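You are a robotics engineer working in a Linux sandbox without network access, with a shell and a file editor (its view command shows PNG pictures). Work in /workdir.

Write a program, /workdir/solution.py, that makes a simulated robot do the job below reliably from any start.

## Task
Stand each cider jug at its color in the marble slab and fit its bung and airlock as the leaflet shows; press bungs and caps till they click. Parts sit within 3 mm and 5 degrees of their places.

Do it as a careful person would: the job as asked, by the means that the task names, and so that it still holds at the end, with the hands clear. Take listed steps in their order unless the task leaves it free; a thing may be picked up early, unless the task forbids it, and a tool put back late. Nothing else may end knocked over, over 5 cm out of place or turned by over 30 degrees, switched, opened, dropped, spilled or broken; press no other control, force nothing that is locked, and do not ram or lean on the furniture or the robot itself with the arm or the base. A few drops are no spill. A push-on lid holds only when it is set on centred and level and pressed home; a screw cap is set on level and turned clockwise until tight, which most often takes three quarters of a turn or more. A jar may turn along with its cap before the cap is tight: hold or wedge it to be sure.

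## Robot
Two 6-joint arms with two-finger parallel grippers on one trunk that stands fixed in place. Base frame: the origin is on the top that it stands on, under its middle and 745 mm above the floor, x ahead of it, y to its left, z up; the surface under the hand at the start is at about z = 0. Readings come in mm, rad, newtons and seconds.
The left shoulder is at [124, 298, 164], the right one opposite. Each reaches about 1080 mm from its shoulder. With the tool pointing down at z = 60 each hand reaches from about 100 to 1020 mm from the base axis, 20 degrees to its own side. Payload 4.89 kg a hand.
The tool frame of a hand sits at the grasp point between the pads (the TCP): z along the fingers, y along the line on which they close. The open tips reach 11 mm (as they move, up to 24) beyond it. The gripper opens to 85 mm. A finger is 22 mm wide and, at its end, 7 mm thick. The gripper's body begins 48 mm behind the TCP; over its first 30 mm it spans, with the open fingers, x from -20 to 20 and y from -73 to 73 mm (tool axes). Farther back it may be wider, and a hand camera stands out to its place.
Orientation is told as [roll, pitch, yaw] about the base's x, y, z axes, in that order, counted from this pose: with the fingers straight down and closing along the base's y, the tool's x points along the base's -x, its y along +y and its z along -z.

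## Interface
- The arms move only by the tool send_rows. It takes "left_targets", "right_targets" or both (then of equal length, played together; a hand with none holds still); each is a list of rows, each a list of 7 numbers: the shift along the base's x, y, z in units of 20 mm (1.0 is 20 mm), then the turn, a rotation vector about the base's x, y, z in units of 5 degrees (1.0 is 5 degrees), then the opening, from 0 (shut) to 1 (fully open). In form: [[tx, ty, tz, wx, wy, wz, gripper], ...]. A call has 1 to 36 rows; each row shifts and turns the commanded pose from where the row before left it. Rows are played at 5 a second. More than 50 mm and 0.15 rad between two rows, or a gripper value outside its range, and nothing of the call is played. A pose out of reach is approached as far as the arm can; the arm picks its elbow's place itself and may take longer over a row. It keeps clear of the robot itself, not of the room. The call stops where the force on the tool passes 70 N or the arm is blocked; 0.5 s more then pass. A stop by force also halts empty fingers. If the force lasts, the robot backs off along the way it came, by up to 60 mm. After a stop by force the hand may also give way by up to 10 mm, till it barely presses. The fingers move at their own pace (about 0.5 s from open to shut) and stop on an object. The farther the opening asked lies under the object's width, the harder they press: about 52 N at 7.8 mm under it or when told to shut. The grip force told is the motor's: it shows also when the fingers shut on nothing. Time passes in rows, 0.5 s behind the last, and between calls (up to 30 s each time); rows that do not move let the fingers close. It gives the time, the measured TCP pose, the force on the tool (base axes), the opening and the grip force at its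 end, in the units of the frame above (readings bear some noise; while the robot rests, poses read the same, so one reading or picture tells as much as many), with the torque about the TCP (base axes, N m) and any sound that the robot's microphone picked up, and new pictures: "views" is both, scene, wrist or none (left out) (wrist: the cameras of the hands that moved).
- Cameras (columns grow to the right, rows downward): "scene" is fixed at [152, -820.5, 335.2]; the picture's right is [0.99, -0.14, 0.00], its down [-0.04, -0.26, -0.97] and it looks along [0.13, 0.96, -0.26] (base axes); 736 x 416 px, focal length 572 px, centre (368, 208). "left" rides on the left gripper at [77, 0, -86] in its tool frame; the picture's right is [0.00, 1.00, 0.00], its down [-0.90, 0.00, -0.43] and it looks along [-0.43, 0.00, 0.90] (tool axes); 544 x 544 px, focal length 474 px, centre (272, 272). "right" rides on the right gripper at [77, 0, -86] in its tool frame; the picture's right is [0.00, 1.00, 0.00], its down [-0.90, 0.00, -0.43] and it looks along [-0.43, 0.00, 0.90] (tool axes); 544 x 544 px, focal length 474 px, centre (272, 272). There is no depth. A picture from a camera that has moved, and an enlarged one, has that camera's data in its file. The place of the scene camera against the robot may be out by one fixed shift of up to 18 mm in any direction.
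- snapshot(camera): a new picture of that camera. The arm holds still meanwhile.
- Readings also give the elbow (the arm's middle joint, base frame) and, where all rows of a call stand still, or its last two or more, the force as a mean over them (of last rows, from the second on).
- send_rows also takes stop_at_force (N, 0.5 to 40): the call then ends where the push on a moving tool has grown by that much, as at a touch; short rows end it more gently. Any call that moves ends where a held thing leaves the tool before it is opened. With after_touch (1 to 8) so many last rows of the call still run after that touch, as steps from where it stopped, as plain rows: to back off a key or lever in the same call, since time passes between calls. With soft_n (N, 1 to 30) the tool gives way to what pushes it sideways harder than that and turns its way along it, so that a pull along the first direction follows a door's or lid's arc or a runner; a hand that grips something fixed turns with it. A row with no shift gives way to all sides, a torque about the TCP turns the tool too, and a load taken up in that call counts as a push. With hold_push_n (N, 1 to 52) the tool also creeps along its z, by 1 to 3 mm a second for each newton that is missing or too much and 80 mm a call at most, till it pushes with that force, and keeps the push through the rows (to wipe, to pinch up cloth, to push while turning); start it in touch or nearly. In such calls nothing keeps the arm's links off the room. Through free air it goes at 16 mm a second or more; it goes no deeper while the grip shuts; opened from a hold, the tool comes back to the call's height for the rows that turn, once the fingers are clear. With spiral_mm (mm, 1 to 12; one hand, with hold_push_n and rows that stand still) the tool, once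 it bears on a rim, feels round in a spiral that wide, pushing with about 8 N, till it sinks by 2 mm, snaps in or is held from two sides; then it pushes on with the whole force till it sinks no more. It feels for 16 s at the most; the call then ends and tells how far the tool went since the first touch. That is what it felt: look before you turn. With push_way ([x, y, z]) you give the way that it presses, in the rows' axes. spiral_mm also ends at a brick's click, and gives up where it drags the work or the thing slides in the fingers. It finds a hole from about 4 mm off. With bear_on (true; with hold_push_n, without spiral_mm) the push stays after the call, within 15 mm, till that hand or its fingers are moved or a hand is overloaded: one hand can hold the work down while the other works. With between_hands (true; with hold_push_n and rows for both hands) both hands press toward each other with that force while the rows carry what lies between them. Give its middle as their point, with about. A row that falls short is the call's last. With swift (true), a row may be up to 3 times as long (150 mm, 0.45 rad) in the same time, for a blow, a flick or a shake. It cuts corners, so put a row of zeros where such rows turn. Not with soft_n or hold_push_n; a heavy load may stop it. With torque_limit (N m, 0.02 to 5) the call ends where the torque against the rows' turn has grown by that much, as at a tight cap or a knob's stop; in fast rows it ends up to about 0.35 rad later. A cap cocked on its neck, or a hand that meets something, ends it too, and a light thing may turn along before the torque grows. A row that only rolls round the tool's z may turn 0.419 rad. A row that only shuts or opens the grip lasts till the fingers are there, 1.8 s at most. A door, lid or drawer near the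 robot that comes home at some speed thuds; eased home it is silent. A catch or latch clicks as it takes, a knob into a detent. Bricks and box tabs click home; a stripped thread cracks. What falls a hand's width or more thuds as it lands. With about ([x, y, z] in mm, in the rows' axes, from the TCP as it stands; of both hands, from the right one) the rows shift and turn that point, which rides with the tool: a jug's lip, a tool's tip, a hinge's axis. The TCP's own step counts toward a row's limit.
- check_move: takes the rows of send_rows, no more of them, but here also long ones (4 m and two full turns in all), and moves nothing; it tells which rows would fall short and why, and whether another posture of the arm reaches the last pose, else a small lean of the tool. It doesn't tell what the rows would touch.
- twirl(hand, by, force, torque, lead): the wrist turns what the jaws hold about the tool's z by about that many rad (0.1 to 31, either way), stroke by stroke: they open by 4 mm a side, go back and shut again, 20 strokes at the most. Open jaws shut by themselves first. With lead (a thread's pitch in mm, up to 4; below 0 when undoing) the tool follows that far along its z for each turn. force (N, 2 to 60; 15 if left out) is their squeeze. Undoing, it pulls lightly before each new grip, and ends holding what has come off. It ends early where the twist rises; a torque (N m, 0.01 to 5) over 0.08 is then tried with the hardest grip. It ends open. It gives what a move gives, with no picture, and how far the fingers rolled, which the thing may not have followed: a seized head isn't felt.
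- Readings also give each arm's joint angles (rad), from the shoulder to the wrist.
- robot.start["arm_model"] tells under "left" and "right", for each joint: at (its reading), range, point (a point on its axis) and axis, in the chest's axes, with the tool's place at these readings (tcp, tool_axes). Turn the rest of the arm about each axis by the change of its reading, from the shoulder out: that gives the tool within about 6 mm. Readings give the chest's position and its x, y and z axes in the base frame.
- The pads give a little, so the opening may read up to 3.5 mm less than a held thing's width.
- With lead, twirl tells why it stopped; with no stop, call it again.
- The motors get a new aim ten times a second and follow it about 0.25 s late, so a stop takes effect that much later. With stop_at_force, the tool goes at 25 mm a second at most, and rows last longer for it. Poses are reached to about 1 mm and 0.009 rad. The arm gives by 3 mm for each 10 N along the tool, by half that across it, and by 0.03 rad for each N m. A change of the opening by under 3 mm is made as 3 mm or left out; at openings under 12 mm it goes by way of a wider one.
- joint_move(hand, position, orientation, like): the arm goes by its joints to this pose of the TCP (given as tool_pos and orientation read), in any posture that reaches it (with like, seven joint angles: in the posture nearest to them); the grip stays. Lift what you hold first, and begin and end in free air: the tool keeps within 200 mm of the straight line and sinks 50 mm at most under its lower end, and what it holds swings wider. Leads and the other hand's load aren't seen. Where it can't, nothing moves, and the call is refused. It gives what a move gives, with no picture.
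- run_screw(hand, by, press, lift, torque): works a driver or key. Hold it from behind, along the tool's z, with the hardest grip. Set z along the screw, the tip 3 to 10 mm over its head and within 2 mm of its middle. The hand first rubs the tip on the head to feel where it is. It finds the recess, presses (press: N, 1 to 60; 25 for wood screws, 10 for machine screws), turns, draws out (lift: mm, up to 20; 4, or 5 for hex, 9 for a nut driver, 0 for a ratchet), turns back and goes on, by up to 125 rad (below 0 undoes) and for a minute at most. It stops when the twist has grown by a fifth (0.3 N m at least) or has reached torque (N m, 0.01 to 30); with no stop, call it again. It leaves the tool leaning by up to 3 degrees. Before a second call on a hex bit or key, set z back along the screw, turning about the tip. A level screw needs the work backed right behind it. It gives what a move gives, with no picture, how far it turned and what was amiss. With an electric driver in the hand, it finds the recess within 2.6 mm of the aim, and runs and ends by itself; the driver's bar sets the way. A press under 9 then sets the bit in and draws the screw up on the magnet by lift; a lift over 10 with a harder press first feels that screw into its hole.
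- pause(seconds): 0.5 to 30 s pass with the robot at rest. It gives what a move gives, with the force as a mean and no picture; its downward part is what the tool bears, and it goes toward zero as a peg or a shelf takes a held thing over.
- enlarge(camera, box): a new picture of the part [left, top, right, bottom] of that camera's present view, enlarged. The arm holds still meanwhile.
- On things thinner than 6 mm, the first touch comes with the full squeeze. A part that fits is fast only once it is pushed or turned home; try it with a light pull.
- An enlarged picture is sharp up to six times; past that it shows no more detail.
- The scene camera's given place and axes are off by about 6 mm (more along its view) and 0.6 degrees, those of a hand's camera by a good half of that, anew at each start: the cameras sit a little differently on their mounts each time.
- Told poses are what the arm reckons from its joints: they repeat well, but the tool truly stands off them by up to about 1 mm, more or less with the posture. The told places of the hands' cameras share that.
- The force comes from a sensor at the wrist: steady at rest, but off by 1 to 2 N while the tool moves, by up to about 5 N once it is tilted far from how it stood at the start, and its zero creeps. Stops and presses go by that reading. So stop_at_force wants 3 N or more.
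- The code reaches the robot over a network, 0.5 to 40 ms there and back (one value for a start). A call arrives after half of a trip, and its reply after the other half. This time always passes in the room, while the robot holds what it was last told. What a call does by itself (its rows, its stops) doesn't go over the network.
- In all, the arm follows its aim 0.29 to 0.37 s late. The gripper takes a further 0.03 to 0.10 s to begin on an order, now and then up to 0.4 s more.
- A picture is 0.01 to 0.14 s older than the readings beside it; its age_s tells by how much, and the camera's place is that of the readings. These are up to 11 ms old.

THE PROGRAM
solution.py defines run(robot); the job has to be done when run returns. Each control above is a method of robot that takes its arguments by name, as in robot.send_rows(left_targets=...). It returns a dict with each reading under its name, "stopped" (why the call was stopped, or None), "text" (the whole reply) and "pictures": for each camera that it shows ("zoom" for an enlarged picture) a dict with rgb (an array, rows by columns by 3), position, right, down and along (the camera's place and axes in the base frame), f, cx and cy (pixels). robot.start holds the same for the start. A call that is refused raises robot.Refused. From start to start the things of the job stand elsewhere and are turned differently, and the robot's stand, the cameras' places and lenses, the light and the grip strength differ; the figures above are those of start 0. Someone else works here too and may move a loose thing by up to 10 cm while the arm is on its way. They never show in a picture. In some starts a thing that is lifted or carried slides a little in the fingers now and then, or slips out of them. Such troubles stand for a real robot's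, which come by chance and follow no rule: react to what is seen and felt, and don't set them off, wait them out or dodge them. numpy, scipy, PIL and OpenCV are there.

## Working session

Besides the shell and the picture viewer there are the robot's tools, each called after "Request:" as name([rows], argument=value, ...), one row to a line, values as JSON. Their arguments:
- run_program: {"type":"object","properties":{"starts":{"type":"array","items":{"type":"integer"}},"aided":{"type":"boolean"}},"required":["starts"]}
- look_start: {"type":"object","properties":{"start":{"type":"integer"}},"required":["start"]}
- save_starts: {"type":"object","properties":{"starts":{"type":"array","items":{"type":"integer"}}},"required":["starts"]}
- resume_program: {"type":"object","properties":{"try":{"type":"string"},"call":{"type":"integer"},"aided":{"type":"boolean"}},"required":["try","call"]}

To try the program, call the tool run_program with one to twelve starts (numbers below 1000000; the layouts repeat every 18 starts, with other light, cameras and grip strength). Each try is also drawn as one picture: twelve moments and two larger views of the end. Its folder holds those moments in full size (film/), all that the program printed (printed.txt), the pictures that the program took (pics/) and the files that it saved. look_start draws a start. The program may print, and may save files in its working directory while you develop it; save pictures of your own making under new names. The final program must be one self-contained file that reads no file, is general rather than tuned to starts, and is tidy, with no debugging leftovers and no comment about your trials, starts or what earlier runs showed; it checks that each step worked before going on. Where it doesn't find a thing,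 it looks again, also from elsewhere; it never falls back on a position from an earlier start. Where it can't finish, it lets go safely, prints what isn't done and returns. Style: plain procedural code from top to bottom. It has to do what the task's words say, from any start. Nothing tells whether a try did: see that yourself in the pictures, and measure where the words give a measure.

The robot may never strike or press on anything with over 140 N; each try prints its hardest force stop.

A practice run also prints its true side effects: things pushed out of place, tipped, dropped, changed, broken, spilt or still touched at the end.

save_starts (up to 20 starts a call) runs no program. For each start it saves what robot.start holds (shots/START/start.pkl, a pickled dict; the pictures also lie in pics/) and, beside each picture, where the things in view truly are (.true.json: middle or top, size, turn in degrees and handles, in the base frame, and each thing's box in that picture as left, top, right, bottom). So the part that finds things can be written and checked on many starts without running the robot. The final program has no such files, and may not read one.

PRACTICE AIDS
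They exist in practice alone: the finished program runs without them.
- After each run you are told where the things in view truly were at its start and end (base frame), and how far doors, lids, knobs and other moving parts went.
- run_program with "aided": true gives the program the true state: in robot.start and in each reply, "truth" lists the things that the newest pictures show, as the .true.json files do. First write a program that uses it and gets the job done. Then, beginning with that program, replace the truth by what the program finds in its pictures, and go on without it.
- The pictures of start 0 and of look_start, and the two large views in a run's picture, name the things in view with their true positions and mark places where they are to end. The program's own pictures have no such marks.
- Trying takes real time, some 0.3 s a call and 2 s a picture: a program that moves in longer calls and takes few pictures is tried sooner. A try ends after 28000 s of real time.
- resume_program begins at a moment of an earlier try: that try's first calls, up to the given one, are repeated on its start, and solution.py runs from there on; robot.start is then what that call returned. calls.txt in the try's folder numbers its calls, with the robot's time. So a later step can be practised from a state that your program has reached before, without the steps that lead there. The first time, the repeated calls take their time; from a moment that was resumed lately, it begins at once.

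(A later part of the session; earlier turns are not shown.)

View /workdir/runs/002_start1/pics/000_scene.png

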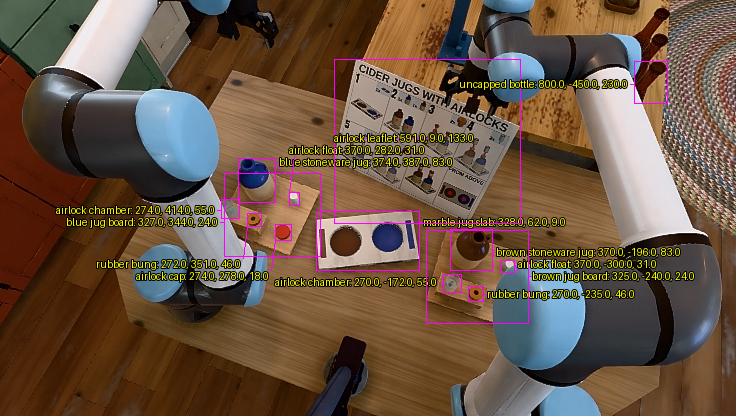

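```bash
cd /workdir; cat > tab.py <<'E'
import json,pickle,sys
for s in range(18):
    d=pickle.load(open(f'shots/{s}/start.pkl','rb'))
    seen={}
    for c in ['scene','left','right']:
        for t in json.load(open(f'shots/{s}/pics/000_{c}.true.json'))['things']:
            seen[(t['name'],tuple(t['centre']))]=t
    p=d['pictures']['scene']
    print('== start',s,'L',d['left_tool_pos'],d['left_orientation'],'R',d['right_tool_pos'],d['right_orientation'],'cam',p['position'],p['f'],p['rgb'].shape, d['pictures']['left']['f'], d['chest position'], d['arm_model']['left']['point'][0], d['arm_model']['right']['point'][0])
    for k in sorted(seen):
        t=seen[k]; print('   ',t['name'],t['centre'],t['size'],t['yaw'],t['tilt'],t['foot_top_z'], {a:b for a,b in t.items() if a not in ('name','centre','size','yaw','tilt','foot_top_z','box')} or '')
E
python3 tab.py
python3 - <<'E'
from PIL import Image
import pickle
for k in range(3):
    im=Image.new('RGB',(736*2,416*3))
    for i in range(6):
        d=pickle.load(open(f'/workdir/shots/{k*6+i}/start.pkl','rb'))
        im.paste(Image.fromarray(d['pictures']['scene']['rgb']),((i%2)*736,(i//2)*416))
    im.save(f'/workdir/pics/m{k}.png')
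E
```

```text
== start 0 L [548.2, 523.6, 298.8] [0.0, 0.0, 0.0] R [549.7, -112.9, 296.4] [0.0, 0.0, -0.002] cam [ 152.  -820.5  335.2] 571.5 (416, 736, 3) 474.4 [-0.1, 0.1, 164.0] [60.0, 420.0, 0.0] [60.0, -420.0, 0.0]
    airlock cap [275.0, -308.0, 18.0] [40.0, 40.0, 12.0] -90.0 0 [12.0, 24.0] 
    airlock cap [281.0, 275.0, 18.0] [40.0, 40.0, 12.0] -85.0 0 [12.0, 24.0] 
    airlock chamber [265.0, 410.0, 55.0] [34.0, 34.0, 82.0] -85.0 0 [14.0, 96.0] 
    airlock chamber [270.0, -172.0, 55.0] [34.0, 34.0, 82.0] -90.0 0 [14.0, 96.0] 
    airlock float [370.0, -300.0, 31.0] [22.0, 22.0, 37.0] -90.0 0 [12.0, 49.0] 
    airlock float [375.0, 291.0, 31.0] [22.0, 22.0, 37.0] -85.0 0 [12.0, 49.0] 
    airlock leaflet [608.0, 93.0, 133.0] [420.0, 193.0, 265.0] -86.0 0 [0.0, 265.0] 
    blue jug board [326.0, 347.0, 24.0] [220.0, 200.0, 48.0] -85.0 0 [0.0, 48.0] 
    blue stoneware jug [367.0, 395.0, 83.0] [82.0, 80.0, 142.0] -50.0 0 [12.0, 154.0] 
    brown jug board [325.0, -240.0, 24.0] [220.0, 200.0, 48.0] -90.0 0 [0.0, 48.0] 
    brown stoneware jug [370.0, -196.0, 83.0] [82.0, 80.0, 142.0] -55.0 0 [12.0, 154.0] 
    marble jug slab [269.0, 53.0, 9.0] [260.0, 136.0, 18.0] -85.0 0 [0.0, 18.0] 
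    rubber bung [270.0, -235.0, 46.0] [33.0, 33.0, 28.0] -90.0 0 [32.0, 60.0] 
    rubber bung [270.0, 348.0, 46.0] [33.0, 33.0, 28.0] -85.0 0 [32.0, 60.0] 
== start 1 L [650.5, 470.9, 269.6] [0.0, 0.0, 0.0] R [601.6, -85.2, 302.3] [0.0, 0.0, 0.0] cam [  -8.6  -50.6 1051.4] 413.0 (416, 736, 3) 474.4 [0.1, 0.0, 164.0] [60.0, 420.0, 0.0] [60.0, -420.0, 0.0]
    airlock cap [274.0, 278.0, 18.0] [40.0, 40.0, 12.0] -92.0 0 [12.0, 24.0] 
    airlock chamber [270.0, -172.0, 55.0] [34.0, 34.0, 82.0] -90.0 0 [14.0, 96.0] 
    airlock chamber [274.0, 414.0, 55.0] [34.0, 34.0, 82.0] -92.0 0 [14.0, 96.0] 
    airlock float [370.0, -300.0, 31.0] [22.0, 22.0, 37.0] -90.0 0 [12.0, 49.0] 
    airlock float [370.0, 282.0, 31.0] [22.0, 22.0, 37.0] -92.0 0 [12.0, 49.0] 
    airlock leaflet [591.0, 9.0, 133.0] [420.0, 193.0, 265.0] -99.0 0 [0.0, 265.0] 
    blue jug board [327.0, 344.0, 24.0] [220.0, 200.0, 48.0] -92.0 0 [0.0, 48.0] 
    blue stoneware jug [374.0, 387.0, 83.0] [82.0, 80.0, 142.0] -57.0 0 [12.0, 154.0] 
    brown jug board [325.0, -240.0, 24.0] [220.0, 200.0, 48.0] -90.0 0 [0.0, 48.0] 
    brown stoneware jug [370.0, -196.0, 83.0] [82.0, 80.0, 142.0] -55.0 0 [12.0, 154.0] 
    marble jug slab [328.0, 62.0, 9.0] [260.0, 136.0, 18.0] -65.0 0 [0.0, 18.0] 
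    rubber bung [270.0, -235.0, 46.0] [33.0, 33.0, 28.0] -90.0 0 [32.0, 60.0] 
    rubber bung [272.0, 351.0, 46.0] [33.0, 33.0, 28.0] -92.0 0 [32.0, 60.0] 
    uncapped bottle [800.0, -450.0, 230.0] [62.0, 62.0, 230.0] 0.0 0 [115.0, 345.0] 
== start 2 L [491.6, 440.3, 268.0] [0.0, 0.0, 0.0] R [625.1, -132.6, 250.8] [0.002, 0.0, 0.0] cam [  85.7  135.7 1052.6] 469.3 (416, 736, 3) 474.4 [-0.0, 0.0, 163.9] [60.0, 420.0, 0.0] [60.0, -420.0, 0.0]
    airlock cap [269.0, 274.0, 18.0] [40.0, 40.0, 12.0] -89.0 0 [12.0, 24.0] 
    airlock cap [275.0, -302.0, 18.0] [40.0, 40.0, 12.0] -92.0 0 [12.0, 24.0] 
    airlock chamber [261.0, 410.0, 55.0] [34.0, 34.0, 82.0] -89.0 0 [14.0, 96.0] 
    airlock chamber [276.0, -166.0, 55.0] [34.0, 34.0, 82.0] -92.0 0 [14.0, 96.0] 
    airlock float [364.0, 284.0, 31.0] [22.0, 22.0, 37.0] -89.0 0 [12.0, 49.0] 
    airlock float [370.0, -298.0, 31.0] [22.0, 22.0, 37.0] -92.0 0 [12.0, 49.0] 
    airlock leaflet [608.0, -68.0, 133.0] [420.0, 193.0, 265.0] -89.0 0 [0.0, 265.0] 
    blue jug board [318.0, 343.0, 24.0] [220.0, 200.0, 48.0] -89.0 0 [0.0, 48.0] 
    blue stoneware jug [362.0, 389.0, 83.0] [82.0, 80.0, 142.0] -54.0 0 [12.0, 154.0] 
    brown jug board [328.0, -236.0, 24.0] [220.0, 200.0, 48.0] -92.0 0 [0.0, 48.0] 
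    brown stoneware jug [375.0, -194.0, 83.0] [82.0, 80.0, 142.0] -57.0 0 [12.0, 154.0] 
    marble jug slab [270.0, 65.0, 9.0] [260.0, 136.0, 18.0] -80.0 0 [0.0, 18.0] 
    rubber bung [263.0, 347.0, 46.0] [33.0, 33.0, 28.0] -89.0 0 [32.0, 60.0] 
    rubber bung [273.0, -229.0, 46.0] [33.0, 33.0, 28.0] -92.0 0 [32.0, 60.0] 
== start 3 L [495.5, 439.3, 290.8] [0.0, 0.0, 0.0] R [561.2, 2.2, 304.0] [0.0, 0.0, 0.002] cam [ 44.  211.1 998. ] 558.9 (416, 736, 3) 474.4 [-0.2, -0.2, 163.7] [60.0, 420.0, 0.0] [60.0, -420.0, 0.0]
    airlock cap [277.0, 302.0, 18.0] [40.0, 40.0, 12.0] -87.0 0 [12.0, 24.0] 
    airlock cap [278.0, -310.0, 18.0] [40.0, 40.0, 12.0] -86.0 0 [12.0, 24.0] 
    airlock chamber [265.0, -174.0, 55.0] [34.0, 34.0, 82.0] -86.0 0 [14.0, 96.0] 
    airlock chamber [265.0, 437.0, 55.0] [34.0, 34.0, 82.0] -87.0 0 [14.0, 96.0] 
    airlock float [371.0, 314.0, 31.0] [22.0, 22.0, 37.0] -87.0 0 [12.0, 49.0] 
    airlock float [373.0, -295.0, 31.0] [22.0, 22.0, 37.0] -86.0 0 [12.0, 49.0] 
    airlock leaflet [586.0, 59.0, 133.0] [420.0, 193.0, 265.0] -101.0 0 [0.0, 265.0] 
    blue jug board [323.0, 372.0, 24.0] [220.0, 200.0, 48.0] -87.0 0 [0.0, 48.0] 
    blue stoneware jug [367.0, 418.0, 83.0] [82.0, 80.0, 142.0] -52.0 0 [12.0, 154.0] 
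    brown jug board [324.0, -238.0, 24.0] [220.0, 200.0, 48.0] -86.0 0 [0.0, 48.0] 
    brown stoneware jug [366.0, -191.0, 83.0] [82.0, 80.0, 142.0] -51.0 0 [12.0, 154.0] 
    marble jug slab [315.0, 88.0, 9.0] [260.0, 136.0, 18.0] -79.0 0 [0.0, 18.0] 
    rubber bung [268.0, 374.0, 46.0] [33.0, 33.0, 28.0] -87.0 0 [32.0, 60.0] 
    rubber bung [269.0, -237.0, 46.0] [33.0, 33.0, 28.0] -86.0 0 [32.0, 60.0] 
== start 4 L [374.8, 884.9, 334.7] [0.0, 0.0, 0.0] R [387.1, 25.9, 334.2] [0.0, 0.002, 0.0] cam [ -22.5 -630.7  532. ] 506.5 (416, 736, 3) 474.4 [-0.1, 0.0, 163.9] [60.0, 420.0, 0.0] [60.0, -420.0, 0.0]
    airlock cap [275.0, -258.0, 18.0] [40.0, 40.0, 12.0] -90.0 0 [12.0, 24.0] 
    airlock cap [282.0, 356.0, 18.0] [40.0, 40.0, 12.0] -91.0 0 [12.0, 24.0] 
    airlock chamber [270.0, -122.0, 55.0] [34.0, 34.0, 82.0] -90.0 0 [14.0, 96.0] 
    airlock chamber [280.0, 492.0, 55.0] [34.0, 34.0, 82.0] -91.0 0 [14.0, 96.0] 
    airlock float [370.0, -250.0, 31.0] [22.0, 22.0, 37.0] -90.0 0 [12.0, 49.0] 
    airlock float [377.0, 362.0, 31.0] [22.0, 22.0, 37.0] -91.0 0 [12.0, 49.0] 
    airlock leaflet [594.0, 145.0, 133.0] [420.0, 193.0, 265.0] -96.0 0 [0.0, 265.0] 
    blue stoneware jug [380.0, 466.0, 83.0] [82.0, 80.0, 142.0] -56.0 0 [12.0, 154.0] 
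    brown jug board [325.0, -190.0, 24.0] [220.0, 200.0, 48.0] -90.0 0 [0.0, 48.0] 
    brown stoneware jug [370.0, -146.0, 83.0] [82.0, 80.0, 142.0] -55.0 0 [12.0, 154.0] 
    marble jug slab [274.0, 108.0, 9.0] [260.0, 136.0, 18.0] -106.0 0 [0.0, 18.0] 
    rubber bung [270.0, -185.0, 46.0] [33.0, 33.0, 28.0] -90.0 0 [32.0, 60.0] 
    rubber bung [279.0, 429.0, 46.0] [33.0, 33.0, 28.0] -91.0 0 [32.0, 60.0] 
== start 5 L [331.2, 767.9, 307.9] [0.002, 0.0, 0.0] R [387.6, 32.0, 347.8] [0.002, -0.002, -0.002] cam [-192.6 -992.1  487.3] 571.5 (416, 736, 3) 474.4 [0.1, 0.1, 164.0] [60.0, 420.0, 0.0] [60.0, -420.0, 0.0]
    airlock cap [268.0, 344.0, 18.0] [40.0, 40.0, 12.0] -98.0 0 [12.0, 24.0] 
    airlock cap [275.0, -258.0, 18.0] [40.0, 40.0, 12.0] -90.0 0 [12.0, 24.0] 
    airlock chamber [270.0, -122.0, 55.0] [34.0, 34.0, 82.0] -90.0 0 [14.0, 96.0] 
    airlock chamber [283.0, 479.0, 55.0] [34.0, 34.0, 82.0] -98.0 0 [14.0, 96.0] 
    airlock float [363.0, 338.0, 31.0] [22.0, 22.0, 37.0] -98.0 0 [12.0, 49.0] 
    airlock float [370.0, -250.0, 31.0] [22.0, 22.0, 37.0] -90.0 0 [12.0, 49.0] 
    airlock leaflet [606.0, 112.0, 133.0] [420.0, 193.0, 265.0] -86.0 0 [0.0, 265.0] 
    blue stoneware jug [379.0, 441.0, 83.0] [82.0, 80.0, 142.0] -63.0 0 [12.0, 154.0] 
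    brown jug board [325.0, -190.0, 24.0] [220.0, 200.0, 48.0] -90.0 0 [0.0, 48.0] 
    brown stoneware jug [370.0, -146.0, 83.0] [82.0, 80.0, 142.0] -55.0 0 [12.0, 154.0] 
    marble jug slab [269.0, 123.0, 9.0] [260.0, 136.0, 18.0] -83.0 0 [0.0, 18.0] 
    rubber bung [270.0, -185.0, 46.0] [33.0, 33.0, 28.0] -90.0 0 [32.0, 60.0] 
    rubber bung [274.0, 417.0, 46.0] [33.0, 33.0, 28.0] -98.0 0 [32.0, 60.0] 
== start 6 L [574.6, 429.0, 306.5] [0.0, 0.0, 0.0] R [559.5, -42.4, 254.0] [0.002, 0.0, -0.002] cam [  82.5  363.6 1010.5] 491.5 (416, 736, 3) 474.4 [0.0, -0.0, 164.0] [60.0, 420.0, 0.0] [60.0, -420.0, 0.0]
    airlock cap [270.0, -303.0, 18.0] [40.0, 40.0, 12.0] -85.0 0 [12.0, 24.0] 
    airlock cap [274.0, 304.0, 18.0] [40.0, 40.0, 12.0] -95.0 0 [12.0, 24.0] 
    airlock chamber [253.0, -168.0, 55.0] [34.0, 34.0, 82.0] -85.0 0 [14.0, 96.0] 
    airlock chamber [281.0, 440.0, 55.0] [34.0, 34.0, 82.0] -95.0 0 [14.0, 96.0] 
    airlock float [364.0, -287.0, 31.0] [22.0, 22.0, 37.0] -85.0 0 [12.0, 49.0] 
    airlock float [369.0, 304.0, 31.0] [22.0, 22.0, 37.0] -95.0 0 [12.0, 49.0] 
    airlock leaflet [581.0, 33.0, 133.0] [420.0, 193.0, 265.0] -97.0 0 [0.0, 265.0] 
    blue jug board [330.0, 367.0, 24.0] [220.0, 200.0, 48.0] -95.0 0 [0.0, 48.0] 
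    blue stoneware jug [379.0, 408.0, 83.0] [82.0, 80.0, 142.0] -60.0 0 [12.0, 154.0] 
    brown jug board [314.0, -231.0, 24.0] [220.0, 200.0, 48.0] -85.0 0 [0.0, 48.0] 
    brown stoneware jug [355.0, -183.0, 83.0] [82.0, 80.0, 142.0] -50.0 0 [12.0, 154.0] 
    marble jug slab [312.0, 80.0, 9.0] [260.0, 136.0, 18.0] -88.0 0 [0.0, 18.0] 
    rubber bung [258.0, -231.0, 46.0] [33.0, 33.0, 28.0] -85.0 0 [32.0, 60.0] 
    rubber bung [275.0, 377.0, 46.0] [33.0, 33.0, 28.0] -95.0 0 [32.0, 60.0] 
== start 7 L [389.5, 867.7, 308.2] [0.0, 0.002, -0.001] R [386.9, 30.1, 313.8] [0.0, 0.002, -0.002] cam [ -19.7  100.2 1150.8] 433.9 (416, 736, 3) 474.4 [0.0, 0.1, 164.0] [60.0, 420.0, 0.0] [60.0, -420.0, 0.0]
    airlock cap [274.0, 329.0, 18.0] [40.0, 40.0, 12.0] -89.0 0 [12.0, 24.0] 
    airlock cap [275.0, -258.0, 18.0] [40.0, 40.0, 12.0] -90.0 0 [12.0, 24.0] 
    airlock chamber [270.0, -122.0, 55.0] [34.0, 34.0, 82.0] -90.0 0 [14.0, 96.0] 
    airlock float [369.0, 339.0, 31.0] [22.0, 22.0, 37.0] -89.0 0 [12.0, 49.0] 
    airlock float [370.0, -250.0, 31.0] [22.0, 22.0, 37.0] -90.0 0 [12.0, 49.0] 
    airlock leaflet [588.0, 3.0, 133.0] [420.0, 193.0, 265.0] -97.0 0 [0.0, 265.0] 
    blue stoneware jug [368.0, 443.0, 83.0] [82.0, 80.0, 142.0] -54.0 0 [12.0, 154.0] 
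    brown jug board [325.0, -190.0, 24.0] [220.0, 200.0, 48.0] -90.0 0 [0.0, 48.0] 
    brown stoneware jug [370.0, -146.0, 83.0] [82.0, 80.0, 142.0] -55.0 0 [12.0, 154.0] 
    marble jug slab [279.0, 100.0, 9.0] [260.0, 136.0, 18.0] -66.0 0 [0.0, 18.0] 
    rubber bung [270.0, -185.0, 46.0] [33.0, 33.0, 28.0] -90.0 0 [32.0, 60.0] 
== start 8 L [613.5, 483.2, 245.9] [0.0, 0.0, 0.0] R [559.8, -37.6, 315.1] [0.0, -0.002, 0.0] cam [-82.9   2.2 825.6] 299.4 (416, 736, 3) 474.4 [-0.0, -0.1, 164.0] [60.0, 420.0, 0.0] [60.0, -420.0, 0.0]
    airlock cap [264.0, 304.0, 18.0] [40.0, 40.0, 12.0] -92.0 0 [12.0, 24.0] 
    airlock cap [275.0, -308.0, 18.0] [40.0, 40.0, 12.0] -90.0 0 [12.0, 24.0] 
    airlock chamber [270.0, -172.0, 55.0] [34.0, 34.0, 82.0] -90.0 0 [14.0, 96.0] 
    airlock float [359.0, 309.0, 31.0] [22.0, 22.0, 37.0] -92.0 0 [12.0, 49.0] 
    airlock float [370.0, -300.0, 31.0] [22.0, 22.0, 37.0] -90.0 0 [12.0, 49.0] 
    airlock leaflet [581.0, 77.0, 133.0] [420.0, 193.0, 265.0] -100.0 0 [0.0, 265.0] 
    blue jug board [316.0, 370.0, 24.0] [220.0, 200.0, 48.0] -92.0 0 [0.0, 48.0] 
    blue stoneware jug [364.0, 413.0, 83.0] [82.0, 80.0, 142.0] -57.0 0 [12.0, 154.0] 
    brown jug board [325.0, -240.0, 24.0] [220.0, 200.0, 48.0] -90.0 0 [0.0, 48.0] 
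    brown stoneware jug [370.0, -196.0, 83.0] [82.0, 80.0, 142.0] -55.0 0 [12.0, 154.0] 
    marble jug slab [297.0, 77.0, 9.0] [260.0, 136.0, 18.0] -87.0 0 [0.0, 18.0] 
    rubber bung [262.0, 378.0, 46.0] [33.0, 33.0, 28.0] -92.0 0 [32.0, 60.0] 
    rubber bung [270.0, -235.0, 46.0] [33.0, 33.0, 28.0] -90.0 0 [32.0, 60.0] 
== start 9 L [207.4, 921.5, 257.6] [0.0, 0.0, 0.0] R [384.1, 60.6, 325.7] [0.0, 0.002, -0.002] cam [  38.6 -591.8  530.4] 521.6 (416, 736, 3) 474.4 [0.1, -0.1, 163.9] [60.0, 420.0, 0.0] [60.0, -420.0, 0.0]
    airlock cap [272.0, -159.0, 18.0] [40.0, 40.0, 12.0] -90.0 0 [12.0, 24.0] 
    airlock cap [278.0, 414.0, 18.0] [40.0, 40.0, 12.0] -85.0 0 [12.0, 24.0] 
    airlock chamber [267.0, -23.0, 55.0] [34.0, 34.0, 82.0] -90.0 0 [14.0, 96.0] 
    airlock float [367.0, -151.0, 31.0] [22.0, 22.0, 37.0] -90.0 0 [12.0, 49.0] 
    airlock float [372.0, 431.0, 31.0] [22.0, 22.0, 37.0] -85.0 0 [12.0, 49.0] 
    airlock leaflet [591.0, 203.0, 133.0] [420.0, 193.0, 265.0] -81.0 0 [0.0, 265.0] 
    blue stoneware jug [363.0, 535.0, 83.0] [82.0, 80.0, 142.0] -50.0 0 [12.0, 154.0] 
    brown jug board [322.0, -91.0, 24.0] [220.0, 200.0, 48.0] -90.0 0 [0.0, 48.0] 
    brown stoneware jug [368.0, -47.0, 83.0] [82.0, 80.0, 142.0] -55.0 0 [12.0, 154.0] 
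    marble jug slab [337.0, 189.0, 9.0] [260.0, 136.0, 18.0] -94.0 0 [0.0, 18.0] 
    rubber bung [267.0, -86.0, 46.0] [33.0, 33.0, 28.0] -90.0 0 [32.0, 60.0] 
    rubber bung [267.0, 486.0, 46.0] [33.0, 33.0, 28.0] -85.0 0 [32.0, 60.0] 
== start 10 L [481.4, 442.5, 314.2] [0.0, 0.0, 0.002] R [386.9, 36.6, 312.6] [0.0, 0.0, 0.0] cam [ 35.3 362.5 963.6] 469.3 (416, 736, 3) 474.4 [0.1, 0.1, 164.0] [60.0, 420.0, 0.0] [60.0, -420.0, 0.0]
    airlock cap [260.0, 351.0, 18.0] [40.0, 40.0, 12.0] -96.0 0 [12.0, 24.0] 
    airlock cap [276.0, -255.0, 18.0] [40.0, 40.0, 12.0] -93.0 0 [12.0, 24.0] 
    airlock chamber [277.0, -119.0, 55.0] [34.0, 34.0, 82.0] -93.0 0 [14.0, 96.0] 
    airlock float [355.0, 349.0, 31.0] [22.0, 22.0, 37.0] -96.0 0 [12.0, 49.0] 
    airlock float [371.0, -251.0, 31.0] [22.0, 22.0, 37.0] -93.0 0 [12.0, 49.0] 
    airlock leaflet [589.0, 124.0, 133.0] [420.0, 193.0, 265.0] -98.0 0 [0.0, 265.0] 
    blue jug board [317.0, 414.0, 24.0] [220.0, 200.0, 48.0] -96.0 0 [0.0, 48.0] 
    blue stoneware jug [367.0, 453.0, 83.0] [82.0, 80.0, 142.0] -61.0 0 [12.0, 154.0] 
    brown jug board [329.0, -189.0, 24.0] [220.0, 200.0, 48.0] -93.0 0 [0.0, 48.0] 
    brown stoneware jug [376.0, -147.0, 83.0] [82.0, 80.0, 142.0] -58.0 0 [12.0, 154.0] 
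    marble jug slab [330.0, 99.0, 9.0] [260.0, 136.0, 18.0] -92.0 0 [0.0, 18.0] 
    rubber bung [263.0, 425.0, 46.0] [33.0, 33.0, 28.0] -96.0 0 [32.0, 60.0] 
    rubber bung [274.0, -182.0, 46.0] [33.0, 33.0, 28.0] -93.0 0 [32.0, 60.0] 
== start 11 L [387.8, 868.9, 265.1] [0.0, 0.0, 0.0] R [474.1, 19.0, 326.1] [0.0, 0.002, -0.002] cam [  -8.1 -643.2  486.9] 514.0 (416, 736, 3) 474.4 [0.0, 0.1, 163.9] [60.0, 420.0, 0.0] [60.0, -420.0, 0.0]
    airlock cap [275.0, -258.0, 18.0] [40.0, 40.0, 12.0] -87.0 0 [12.0, 24.0] 
    airlock cap [278.0, 347.0, 18.0] [40.0, 40.0, 12.0] -94.0 0 [12.0, 24.0] 
    airlock chamber [264.0, -122.0, 55.0] [34.0, 34.0, 82.0] -87.0 0 [14.0, 96.0] 
    airlock chamber [282.0, 483.0, 55.0] [34.0, 34.0, 82.0] -94.0 0 [14.0, 96.0] 
    airlock float [370.0, -245.0, 31.0] [22.0, 22.0, 37.0] -87.0 0 [12.0, 49.0] 
    airlock float [373.0, 349.0, 31.0] [22.0, 22.0, 37.0] -94.0 0 [12.0, 49.0] 
    airlock leaflet [601.0, 162.0, 133.0] [420.0, 193.0, 265.0] -95.0 0 [0.0, 265.0] 
    blue stoneware jug [380.0, 453.0, 83.0] [82.0, 80.0, 142.0] -59.0 0 [12.0, 154.0] 
    brown jug board [322.0, -188.0, 24.0] [220.0, 200.0, 48.0] -87.0 0 [0.0, 48.0] 
    brown stoneware jug [366.0, -141.0, 83.0] [82.0, 80.0, 142.0] -52.0 0 [12.0, 154.0] 
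    marble jug slab [273.0, 88.0, 9.0] [260.0, 136.0, 18.0] -88.0 0 [0.0, 18.0] 
    rubber bung [267.0, -185.0, 46.0] [33.0, 33.0, 28.0] -87.0 0 [32.0, 60.0] 
    rubber bung [278.0, 420.0, 46.0] [33.0, 33.0, 28.0] -94.0 0 [32.0, 60.0] 
== start 12 L [247.5, 907.7, 286.8] [-0.002, 0.0, 0.0] R [561.2, 1.8, 303.9] [0.0, -0.002, 0.0] cam [-126.9 1193.2  604.7] 571.5 (416, 736, 3) 474.4 [-0.0, -0.0, 164.0] [60.0, 420.0, 0.0] [60.0, -420.0, 0.0]
    airlock cap [252.0, 347.0, 18.0] [40.0, 40.0, 12.0] -101.0 0 [12.0, 24.0] 
    airlock chamber [270.0, -122.0, 55.0] [34.0, 34.0, 82.0] -90.0 0 [14.0, 96.0] 
    airlock chamber [272.0, 482.0, 55.0] [34.0, 34.0, 82.0] -101.0 0 [14.0, 96.0] 
    airlock float [346.0, 337.0, 31.0] [22.0, 22.0, 37.0] -101.0 0 [12.0, 49.0] 
    airlock leaflet [611.0, 120.0, 133.0] [420.0, 193.0, 265.0] -91.0 0 [0.0, 265.0] 
    blue stoneware jug [367.0, 439.0, 83.0] [82.0, 80.0, 142.0] -66.0 0 [12.0, 154.0] 
    brown jug board [325.0, -190.0, 24.0] [220.0, 200.0, 48.0] -90.0 0 [0.0, 48.0] 
    brown stoneware jug [370.0, -146.0, 83.0] [82.0, 80.0, 142.0] -55.0 0 [12.0, 154.0] 
    rubber bung [261.0, 420.0, 46.0] [33.0, 33.0, 28.0] -101.0 0 [32.0, 60.0] 
    rubber bung [270.0, -185.0, 46.0] [33.0, 33.0, 28.0] -90.0 0 [32.0, 60.0] 
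== start 13 L [231.6, 918.0, 254.3] [-0.001, 0.004, -0.005] R [386.0, 42.3, 308.8] [0.0, -0.002, 0.001] cam [ -79.6 -969.9  605.7] 571.5 (416, 736, 3) 474.4 [-0.1, -0.1, 164.0] [60.0, 420.0, 0.0] [60.0, -420.0, 0.0]
    airlock cap [268.0, 357.0, 18.0] [40.0, 40.0, 12.0] -90.0 0 [12.0, 24.0] 
    airlock cap [271.0, -259.0, 18.0] [40.0, 40.0, 12.0] -83.0 0 [12.0, 24.0] 
    airlock chamber [248.0, -125.0, 55.0] [34.0, 34.0, 82.0] -83.0 0 [14.0, 96.0] 
    airlock chamber [264.0, 493.0, 55.0] [34.0, 34.0, 82.0] -90.0 0 [14.0, 96.0] 
    airlock float [363.0, 364.0, 31.0] [22.0, 22.0, 37.0] -90.0 0 [12.0, 49.0] 
    airlock float [364.0, -239.0, 31.0] [22.0, 22.0, 37.0] -83.0 0 [12.0, 49.0] 
    airlock leaflet [616.0, 140.0, 133.0] [420.0, 193.0, 265.0] -92.0 0 [0.0, 265.0] 
    blue stoneware jug [364.0, 468.0, 83.0] [82.0, 80.0, 142.0] -55.0 0 [12.0, 154.0] 
    brown jug board [312.0, -185.0, 24.0] [220.0, 200.0, 48.0] -83.0 0 [0.0, 48.0] 
    brown stoneware jug [351.0, -135.0, 83.0] [82.0, 80.0, 142.0] -48.0 0 [12.0, 154.0] 
    marble jug slab [305.0, 110.0, 9.0] [260.0, 136.0, 18.0] -83.0 0 [0.0, 18.0] 
    rubber bung [256.0, -187.0, 46.0] [33.0, 33.0, 28.0] -83.0 0 [32.0, 60.0] 
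    rubber bung [263.0, 430.0, 46.0] [33.0, 33.0, 28.0] -90.0 0 [32.0, 60.0] 
== start 14 L [529.6, 415.4, 335.8] [0.0, 0.0, -0.002] R [555.0, -84.2, 269.5] [0.0, -0.002, -0.002] cam [  75.1    9.2 1042.9] 472.4 (416, 736, 3) 474.4 [-0.0, 0.0, 164.0] [60.0, 420.0, 0.0] [60.0, -420.0, 0.0]
    airlock cap [275.0, -308.0, 18.0] [40.0, 40.0, 12.0] -90.0 0 [12.0, 24.0] 
    airlock cap [280.0, 269.0, 18.0] [40.0, 40.0, 12.0] -89.0 0 [12.0, 24.0] 
    airlock chamber [270.0, -172.0, 55.0] [34.0, 34.0, 82.0] -90.0 0 [14.0, 96.0] 
    airlock chamber [273.0, 405.0, 55.0] [34.0, 34.0, 82.0] -89.0 0 [14.0, 96.0] 
    airlock float [370.0, -300.0, 31.0] [22.0, 22.0, 37.0] -90.0 0 [12.0, 49.0] 
    airlock float [375.0, 278.0, 31.0] [22.0, 22.0, 37.0] -89.0 0 [12.0, 49.0] 
    airlock leaflet [597.0, -5.0, 133.0] [420.0, 193.0, 265.0] -91.0 0 [0.0, 265.0] 
    blue jug board [329.0, 338.0, 24.0] [220.0, 200.0, 48.0] -89.0 0 [0.0, 48.0] 
    blue stoneware jug [373.0, 383.0, 83.0] [82.0, 80.0, 142.0] -54.0 0 [12.0, 154.0] 
    brown jug board [325.0, -240.0, 24.0] [220.0, 200.0, 48.0] -90.0 0 [0.0, 48.0] 
    brown stoneware jug [370.0, -196.0, 83.0] [82.0, 80.0, 142.0] -55.0 0 [12.0, 154.0] 
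    marble jug slab [301.0, 43.0, 9.0] [260.0, 136.0, 18.0] -115.0 0 [0.0, 18.0] 
    rubber bung [270.0, -235.0, 46.0] [33.0, 33.0, 28.0] -90.0 0 [32.0, 60.0] 
    rubber bung [274.0, 342.0, 46.0] [33.0, 33.0, 28.0] -89.0 0 [32.0, 60.0] 
== start 15 L [193.1, 795.3, 338.3] [0.0, 0.0, 0.0] R [560.7, -3.9, 240.0] [0.0, 0.0, 0.0] cam [-86.6   6.7 822.7] 307.0 (416, 736, 3) 474.4 [-0.1, -0.1, 164.0] [60.0, 420.0, 0.0] [60.0, -420.0, 0.0]
    airlock cap [268.0, 335.0, 18.0] [40.0, 40.0, 12.0] -96.0 0 [12.0, 24.0] 
    airlock cap [275.0, -258.0, 18.0] [40.0, 40.0, 12.0] -90.0 0 [12.0, 24.0] 
    airlock chamber [270.0, -122.0, 55.0] [34.0, 34.0, 82.0] -90.0 0 [14.0, 96.0] 
    airlock float [364.0, 334.0, 31.0] [22.0, 22.0, 37.0] -96.0 0 [12.0, 49.0] 
    airlock float [370.0, -250.0, 31.0] [22.0, 22.0, 37.0] -90.0 0 [12.0, 49.0] 
    airlock leaflet [576.0, 8.0, 133.0] [420.0, 193.0, 265.0] -98.0 0 [0.0, 265.0] 
    blue stoneware jug [374.0, 438.0, 83.0] [82.0, 80.0, 142.0] -61.0 0 [12.0, 154.0] 
    brown jug board [325.0, -190.0, 24.0] [220.0, 200.0, 48.0] -90.0 0 [0.0, 48.0] 
    brown stoneware jug [370.0, -146.0, 83.0] [82.0, 80.0, 142.0] -55.0 0 [12.0, 154.0] 
    marble jug slab [268.0, 108.0, 9.0] [260.0, 136.0, 18.0] -65.0 0 [0.0, 18.0] 
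    rubber bung [270.0, -185.0, 46.0] [33.0, 33.0, 28.0] -90.0 0 [32.0, 60.0] 
    rubber bung [270.0, 408.0, 46.0] [33.0, 33.0, 28.0] -96.0 0 [32.0, 60.0] 
== start 16 L [586.7, 449.5, 260.6] [0.0, 0.0, 0.0] R [559.4, -43.1, 322.8] [0.0, 0.002, 0.0] cam [-417.5 1421.7  813.7] 571.5 (416, 736, 3) 474.4 [-0.0, -0.1, 163.9] [60.0, 420.0, 0.0] [60.0, -420.0, 0.0]
    airlock cap [254.0, 285.0, 18.0] [40.0, 40.0, 12.0] -98.0 0 [12.0, 24.0] 
    airlock cap [269.0, -303.0, 18.0] [40.0, 40.0, 12.0] -94.0 0 [12.0, 24.0] 
    airlock chamber [267.0, 421.0, 55.0] [34.0, 34.0, 82.0] -98.0 0 [14.0, 96.0] 
    airlock float [349.0, 281.0, 31.0] [22.0, 22.0, 37.0] -98.0 0 [12.0, 49.0] 
    airlock leaflet [590.0, 70.0, 133.0] [420.0, 193.0, 265.0] -94.0 0 [0.0, 265.0] 
    blue jug board [312.0, 346.0, 24.0] [220.0, 200.0, 48.0] -98.0 0 [0.0, 48.0] 
    blue stoneware jug [363.0, 384.0, 83.0] [82.0, 80.0, 142.0] -63.0 0 [12.0, 154.0] 
    brown jug board [323.0, -239.0, 24.0] [220.0, 200.0, 48.0] -94.0 0 [0.0, 48.0] 
    brown stoneware jug [371.0, -198.0, 83.0] [82.0, 80.0, 142.0] -59.0 0 [12.0, 154.0] 
    marble jug slab [336.0, 52.0, 9.0] [260.0, 136.0, 18.0] -58.0 0 [0.0, 18.0] 
    rubber bung [258.0, 358.0, 46.0] [33.0, 33.0, 28.0] -98.0 0 [32.0, 60.0] 
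    rubber bung [268.0, -230.0, 46.0] [33.0, 33.0, 28.0] -94.0 0 [32.0, 60.0] 
== start 17 L [171.3, 792.5, 260.3] [0.0, 0.0, 0.0] R [560.8, -11.8, 321.1] [0.0, -0.002, 0.0] cam [-86.5  24.  825.7] 319.8 (416, 736, 3) 474.4 [-0.1, 0.2, 164.1] [60.0, 420.0, 0.0] [60.0, -420.0, 0.0]
    airlock cap [275.0, 342.0, 18.0] [40.0, 40.0, 12.0] -90.0 0 [12.0, 24.0] 
    airlock cap [277.0, -254.0, 18.0] [40.0, 40.0, 12.0] -88.0 0 [12.0, 24.0] 
    airlock chamber [266.0, -118.0, 55.0] [34.0, 34.0, 82.0] -88.0 0 [14.0, 96.0] 
    airlock float [370.0, 350.0, 31.0] [22.0, 22.0, 37.0] -90.0 0 [12.0, 49.0] 
    airlock float [371.0, -242.0, 31.0] [22.0, 22.0, 37.0] -88.0 0 [12.0, 49.0] 
    airlock leaflet [605.0, 95.0, 133.0] [420.0, 193.0, 265.0] -87.0 0 [0.0, 265.0] 
    blue stoneware jug [370.0, 454.0, 83.0] [82.0, 80.0, 142.0] -55.0 0 [12.0, 154.0] 
    brown jug board [324.0, -184.0, 24.0] [220.0, 200.0, 48.0] -88.0 0 [0.0, 48.0] 
    brown stoneware jug [367.0, -138.0, 83.0] [82.0, 80.0, 142.0] -53.0 0 [12.0, 154.0] 
    marble jug slab [271.0, 130.0, 9.0] [260.0, 136.0, 18.0] -71.0 0 [0.0, 18.0] 
    rubber bung [269.0, -181.0, 46.0] [33.0, 33.0, 28.0] -88.0 0 [32.0, 60.0] 
    rubber bung [270.0, 415.0, 46.0] [33.0, 33.0, 28.0] -90.0 0 [32.0, 60.0] 
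```

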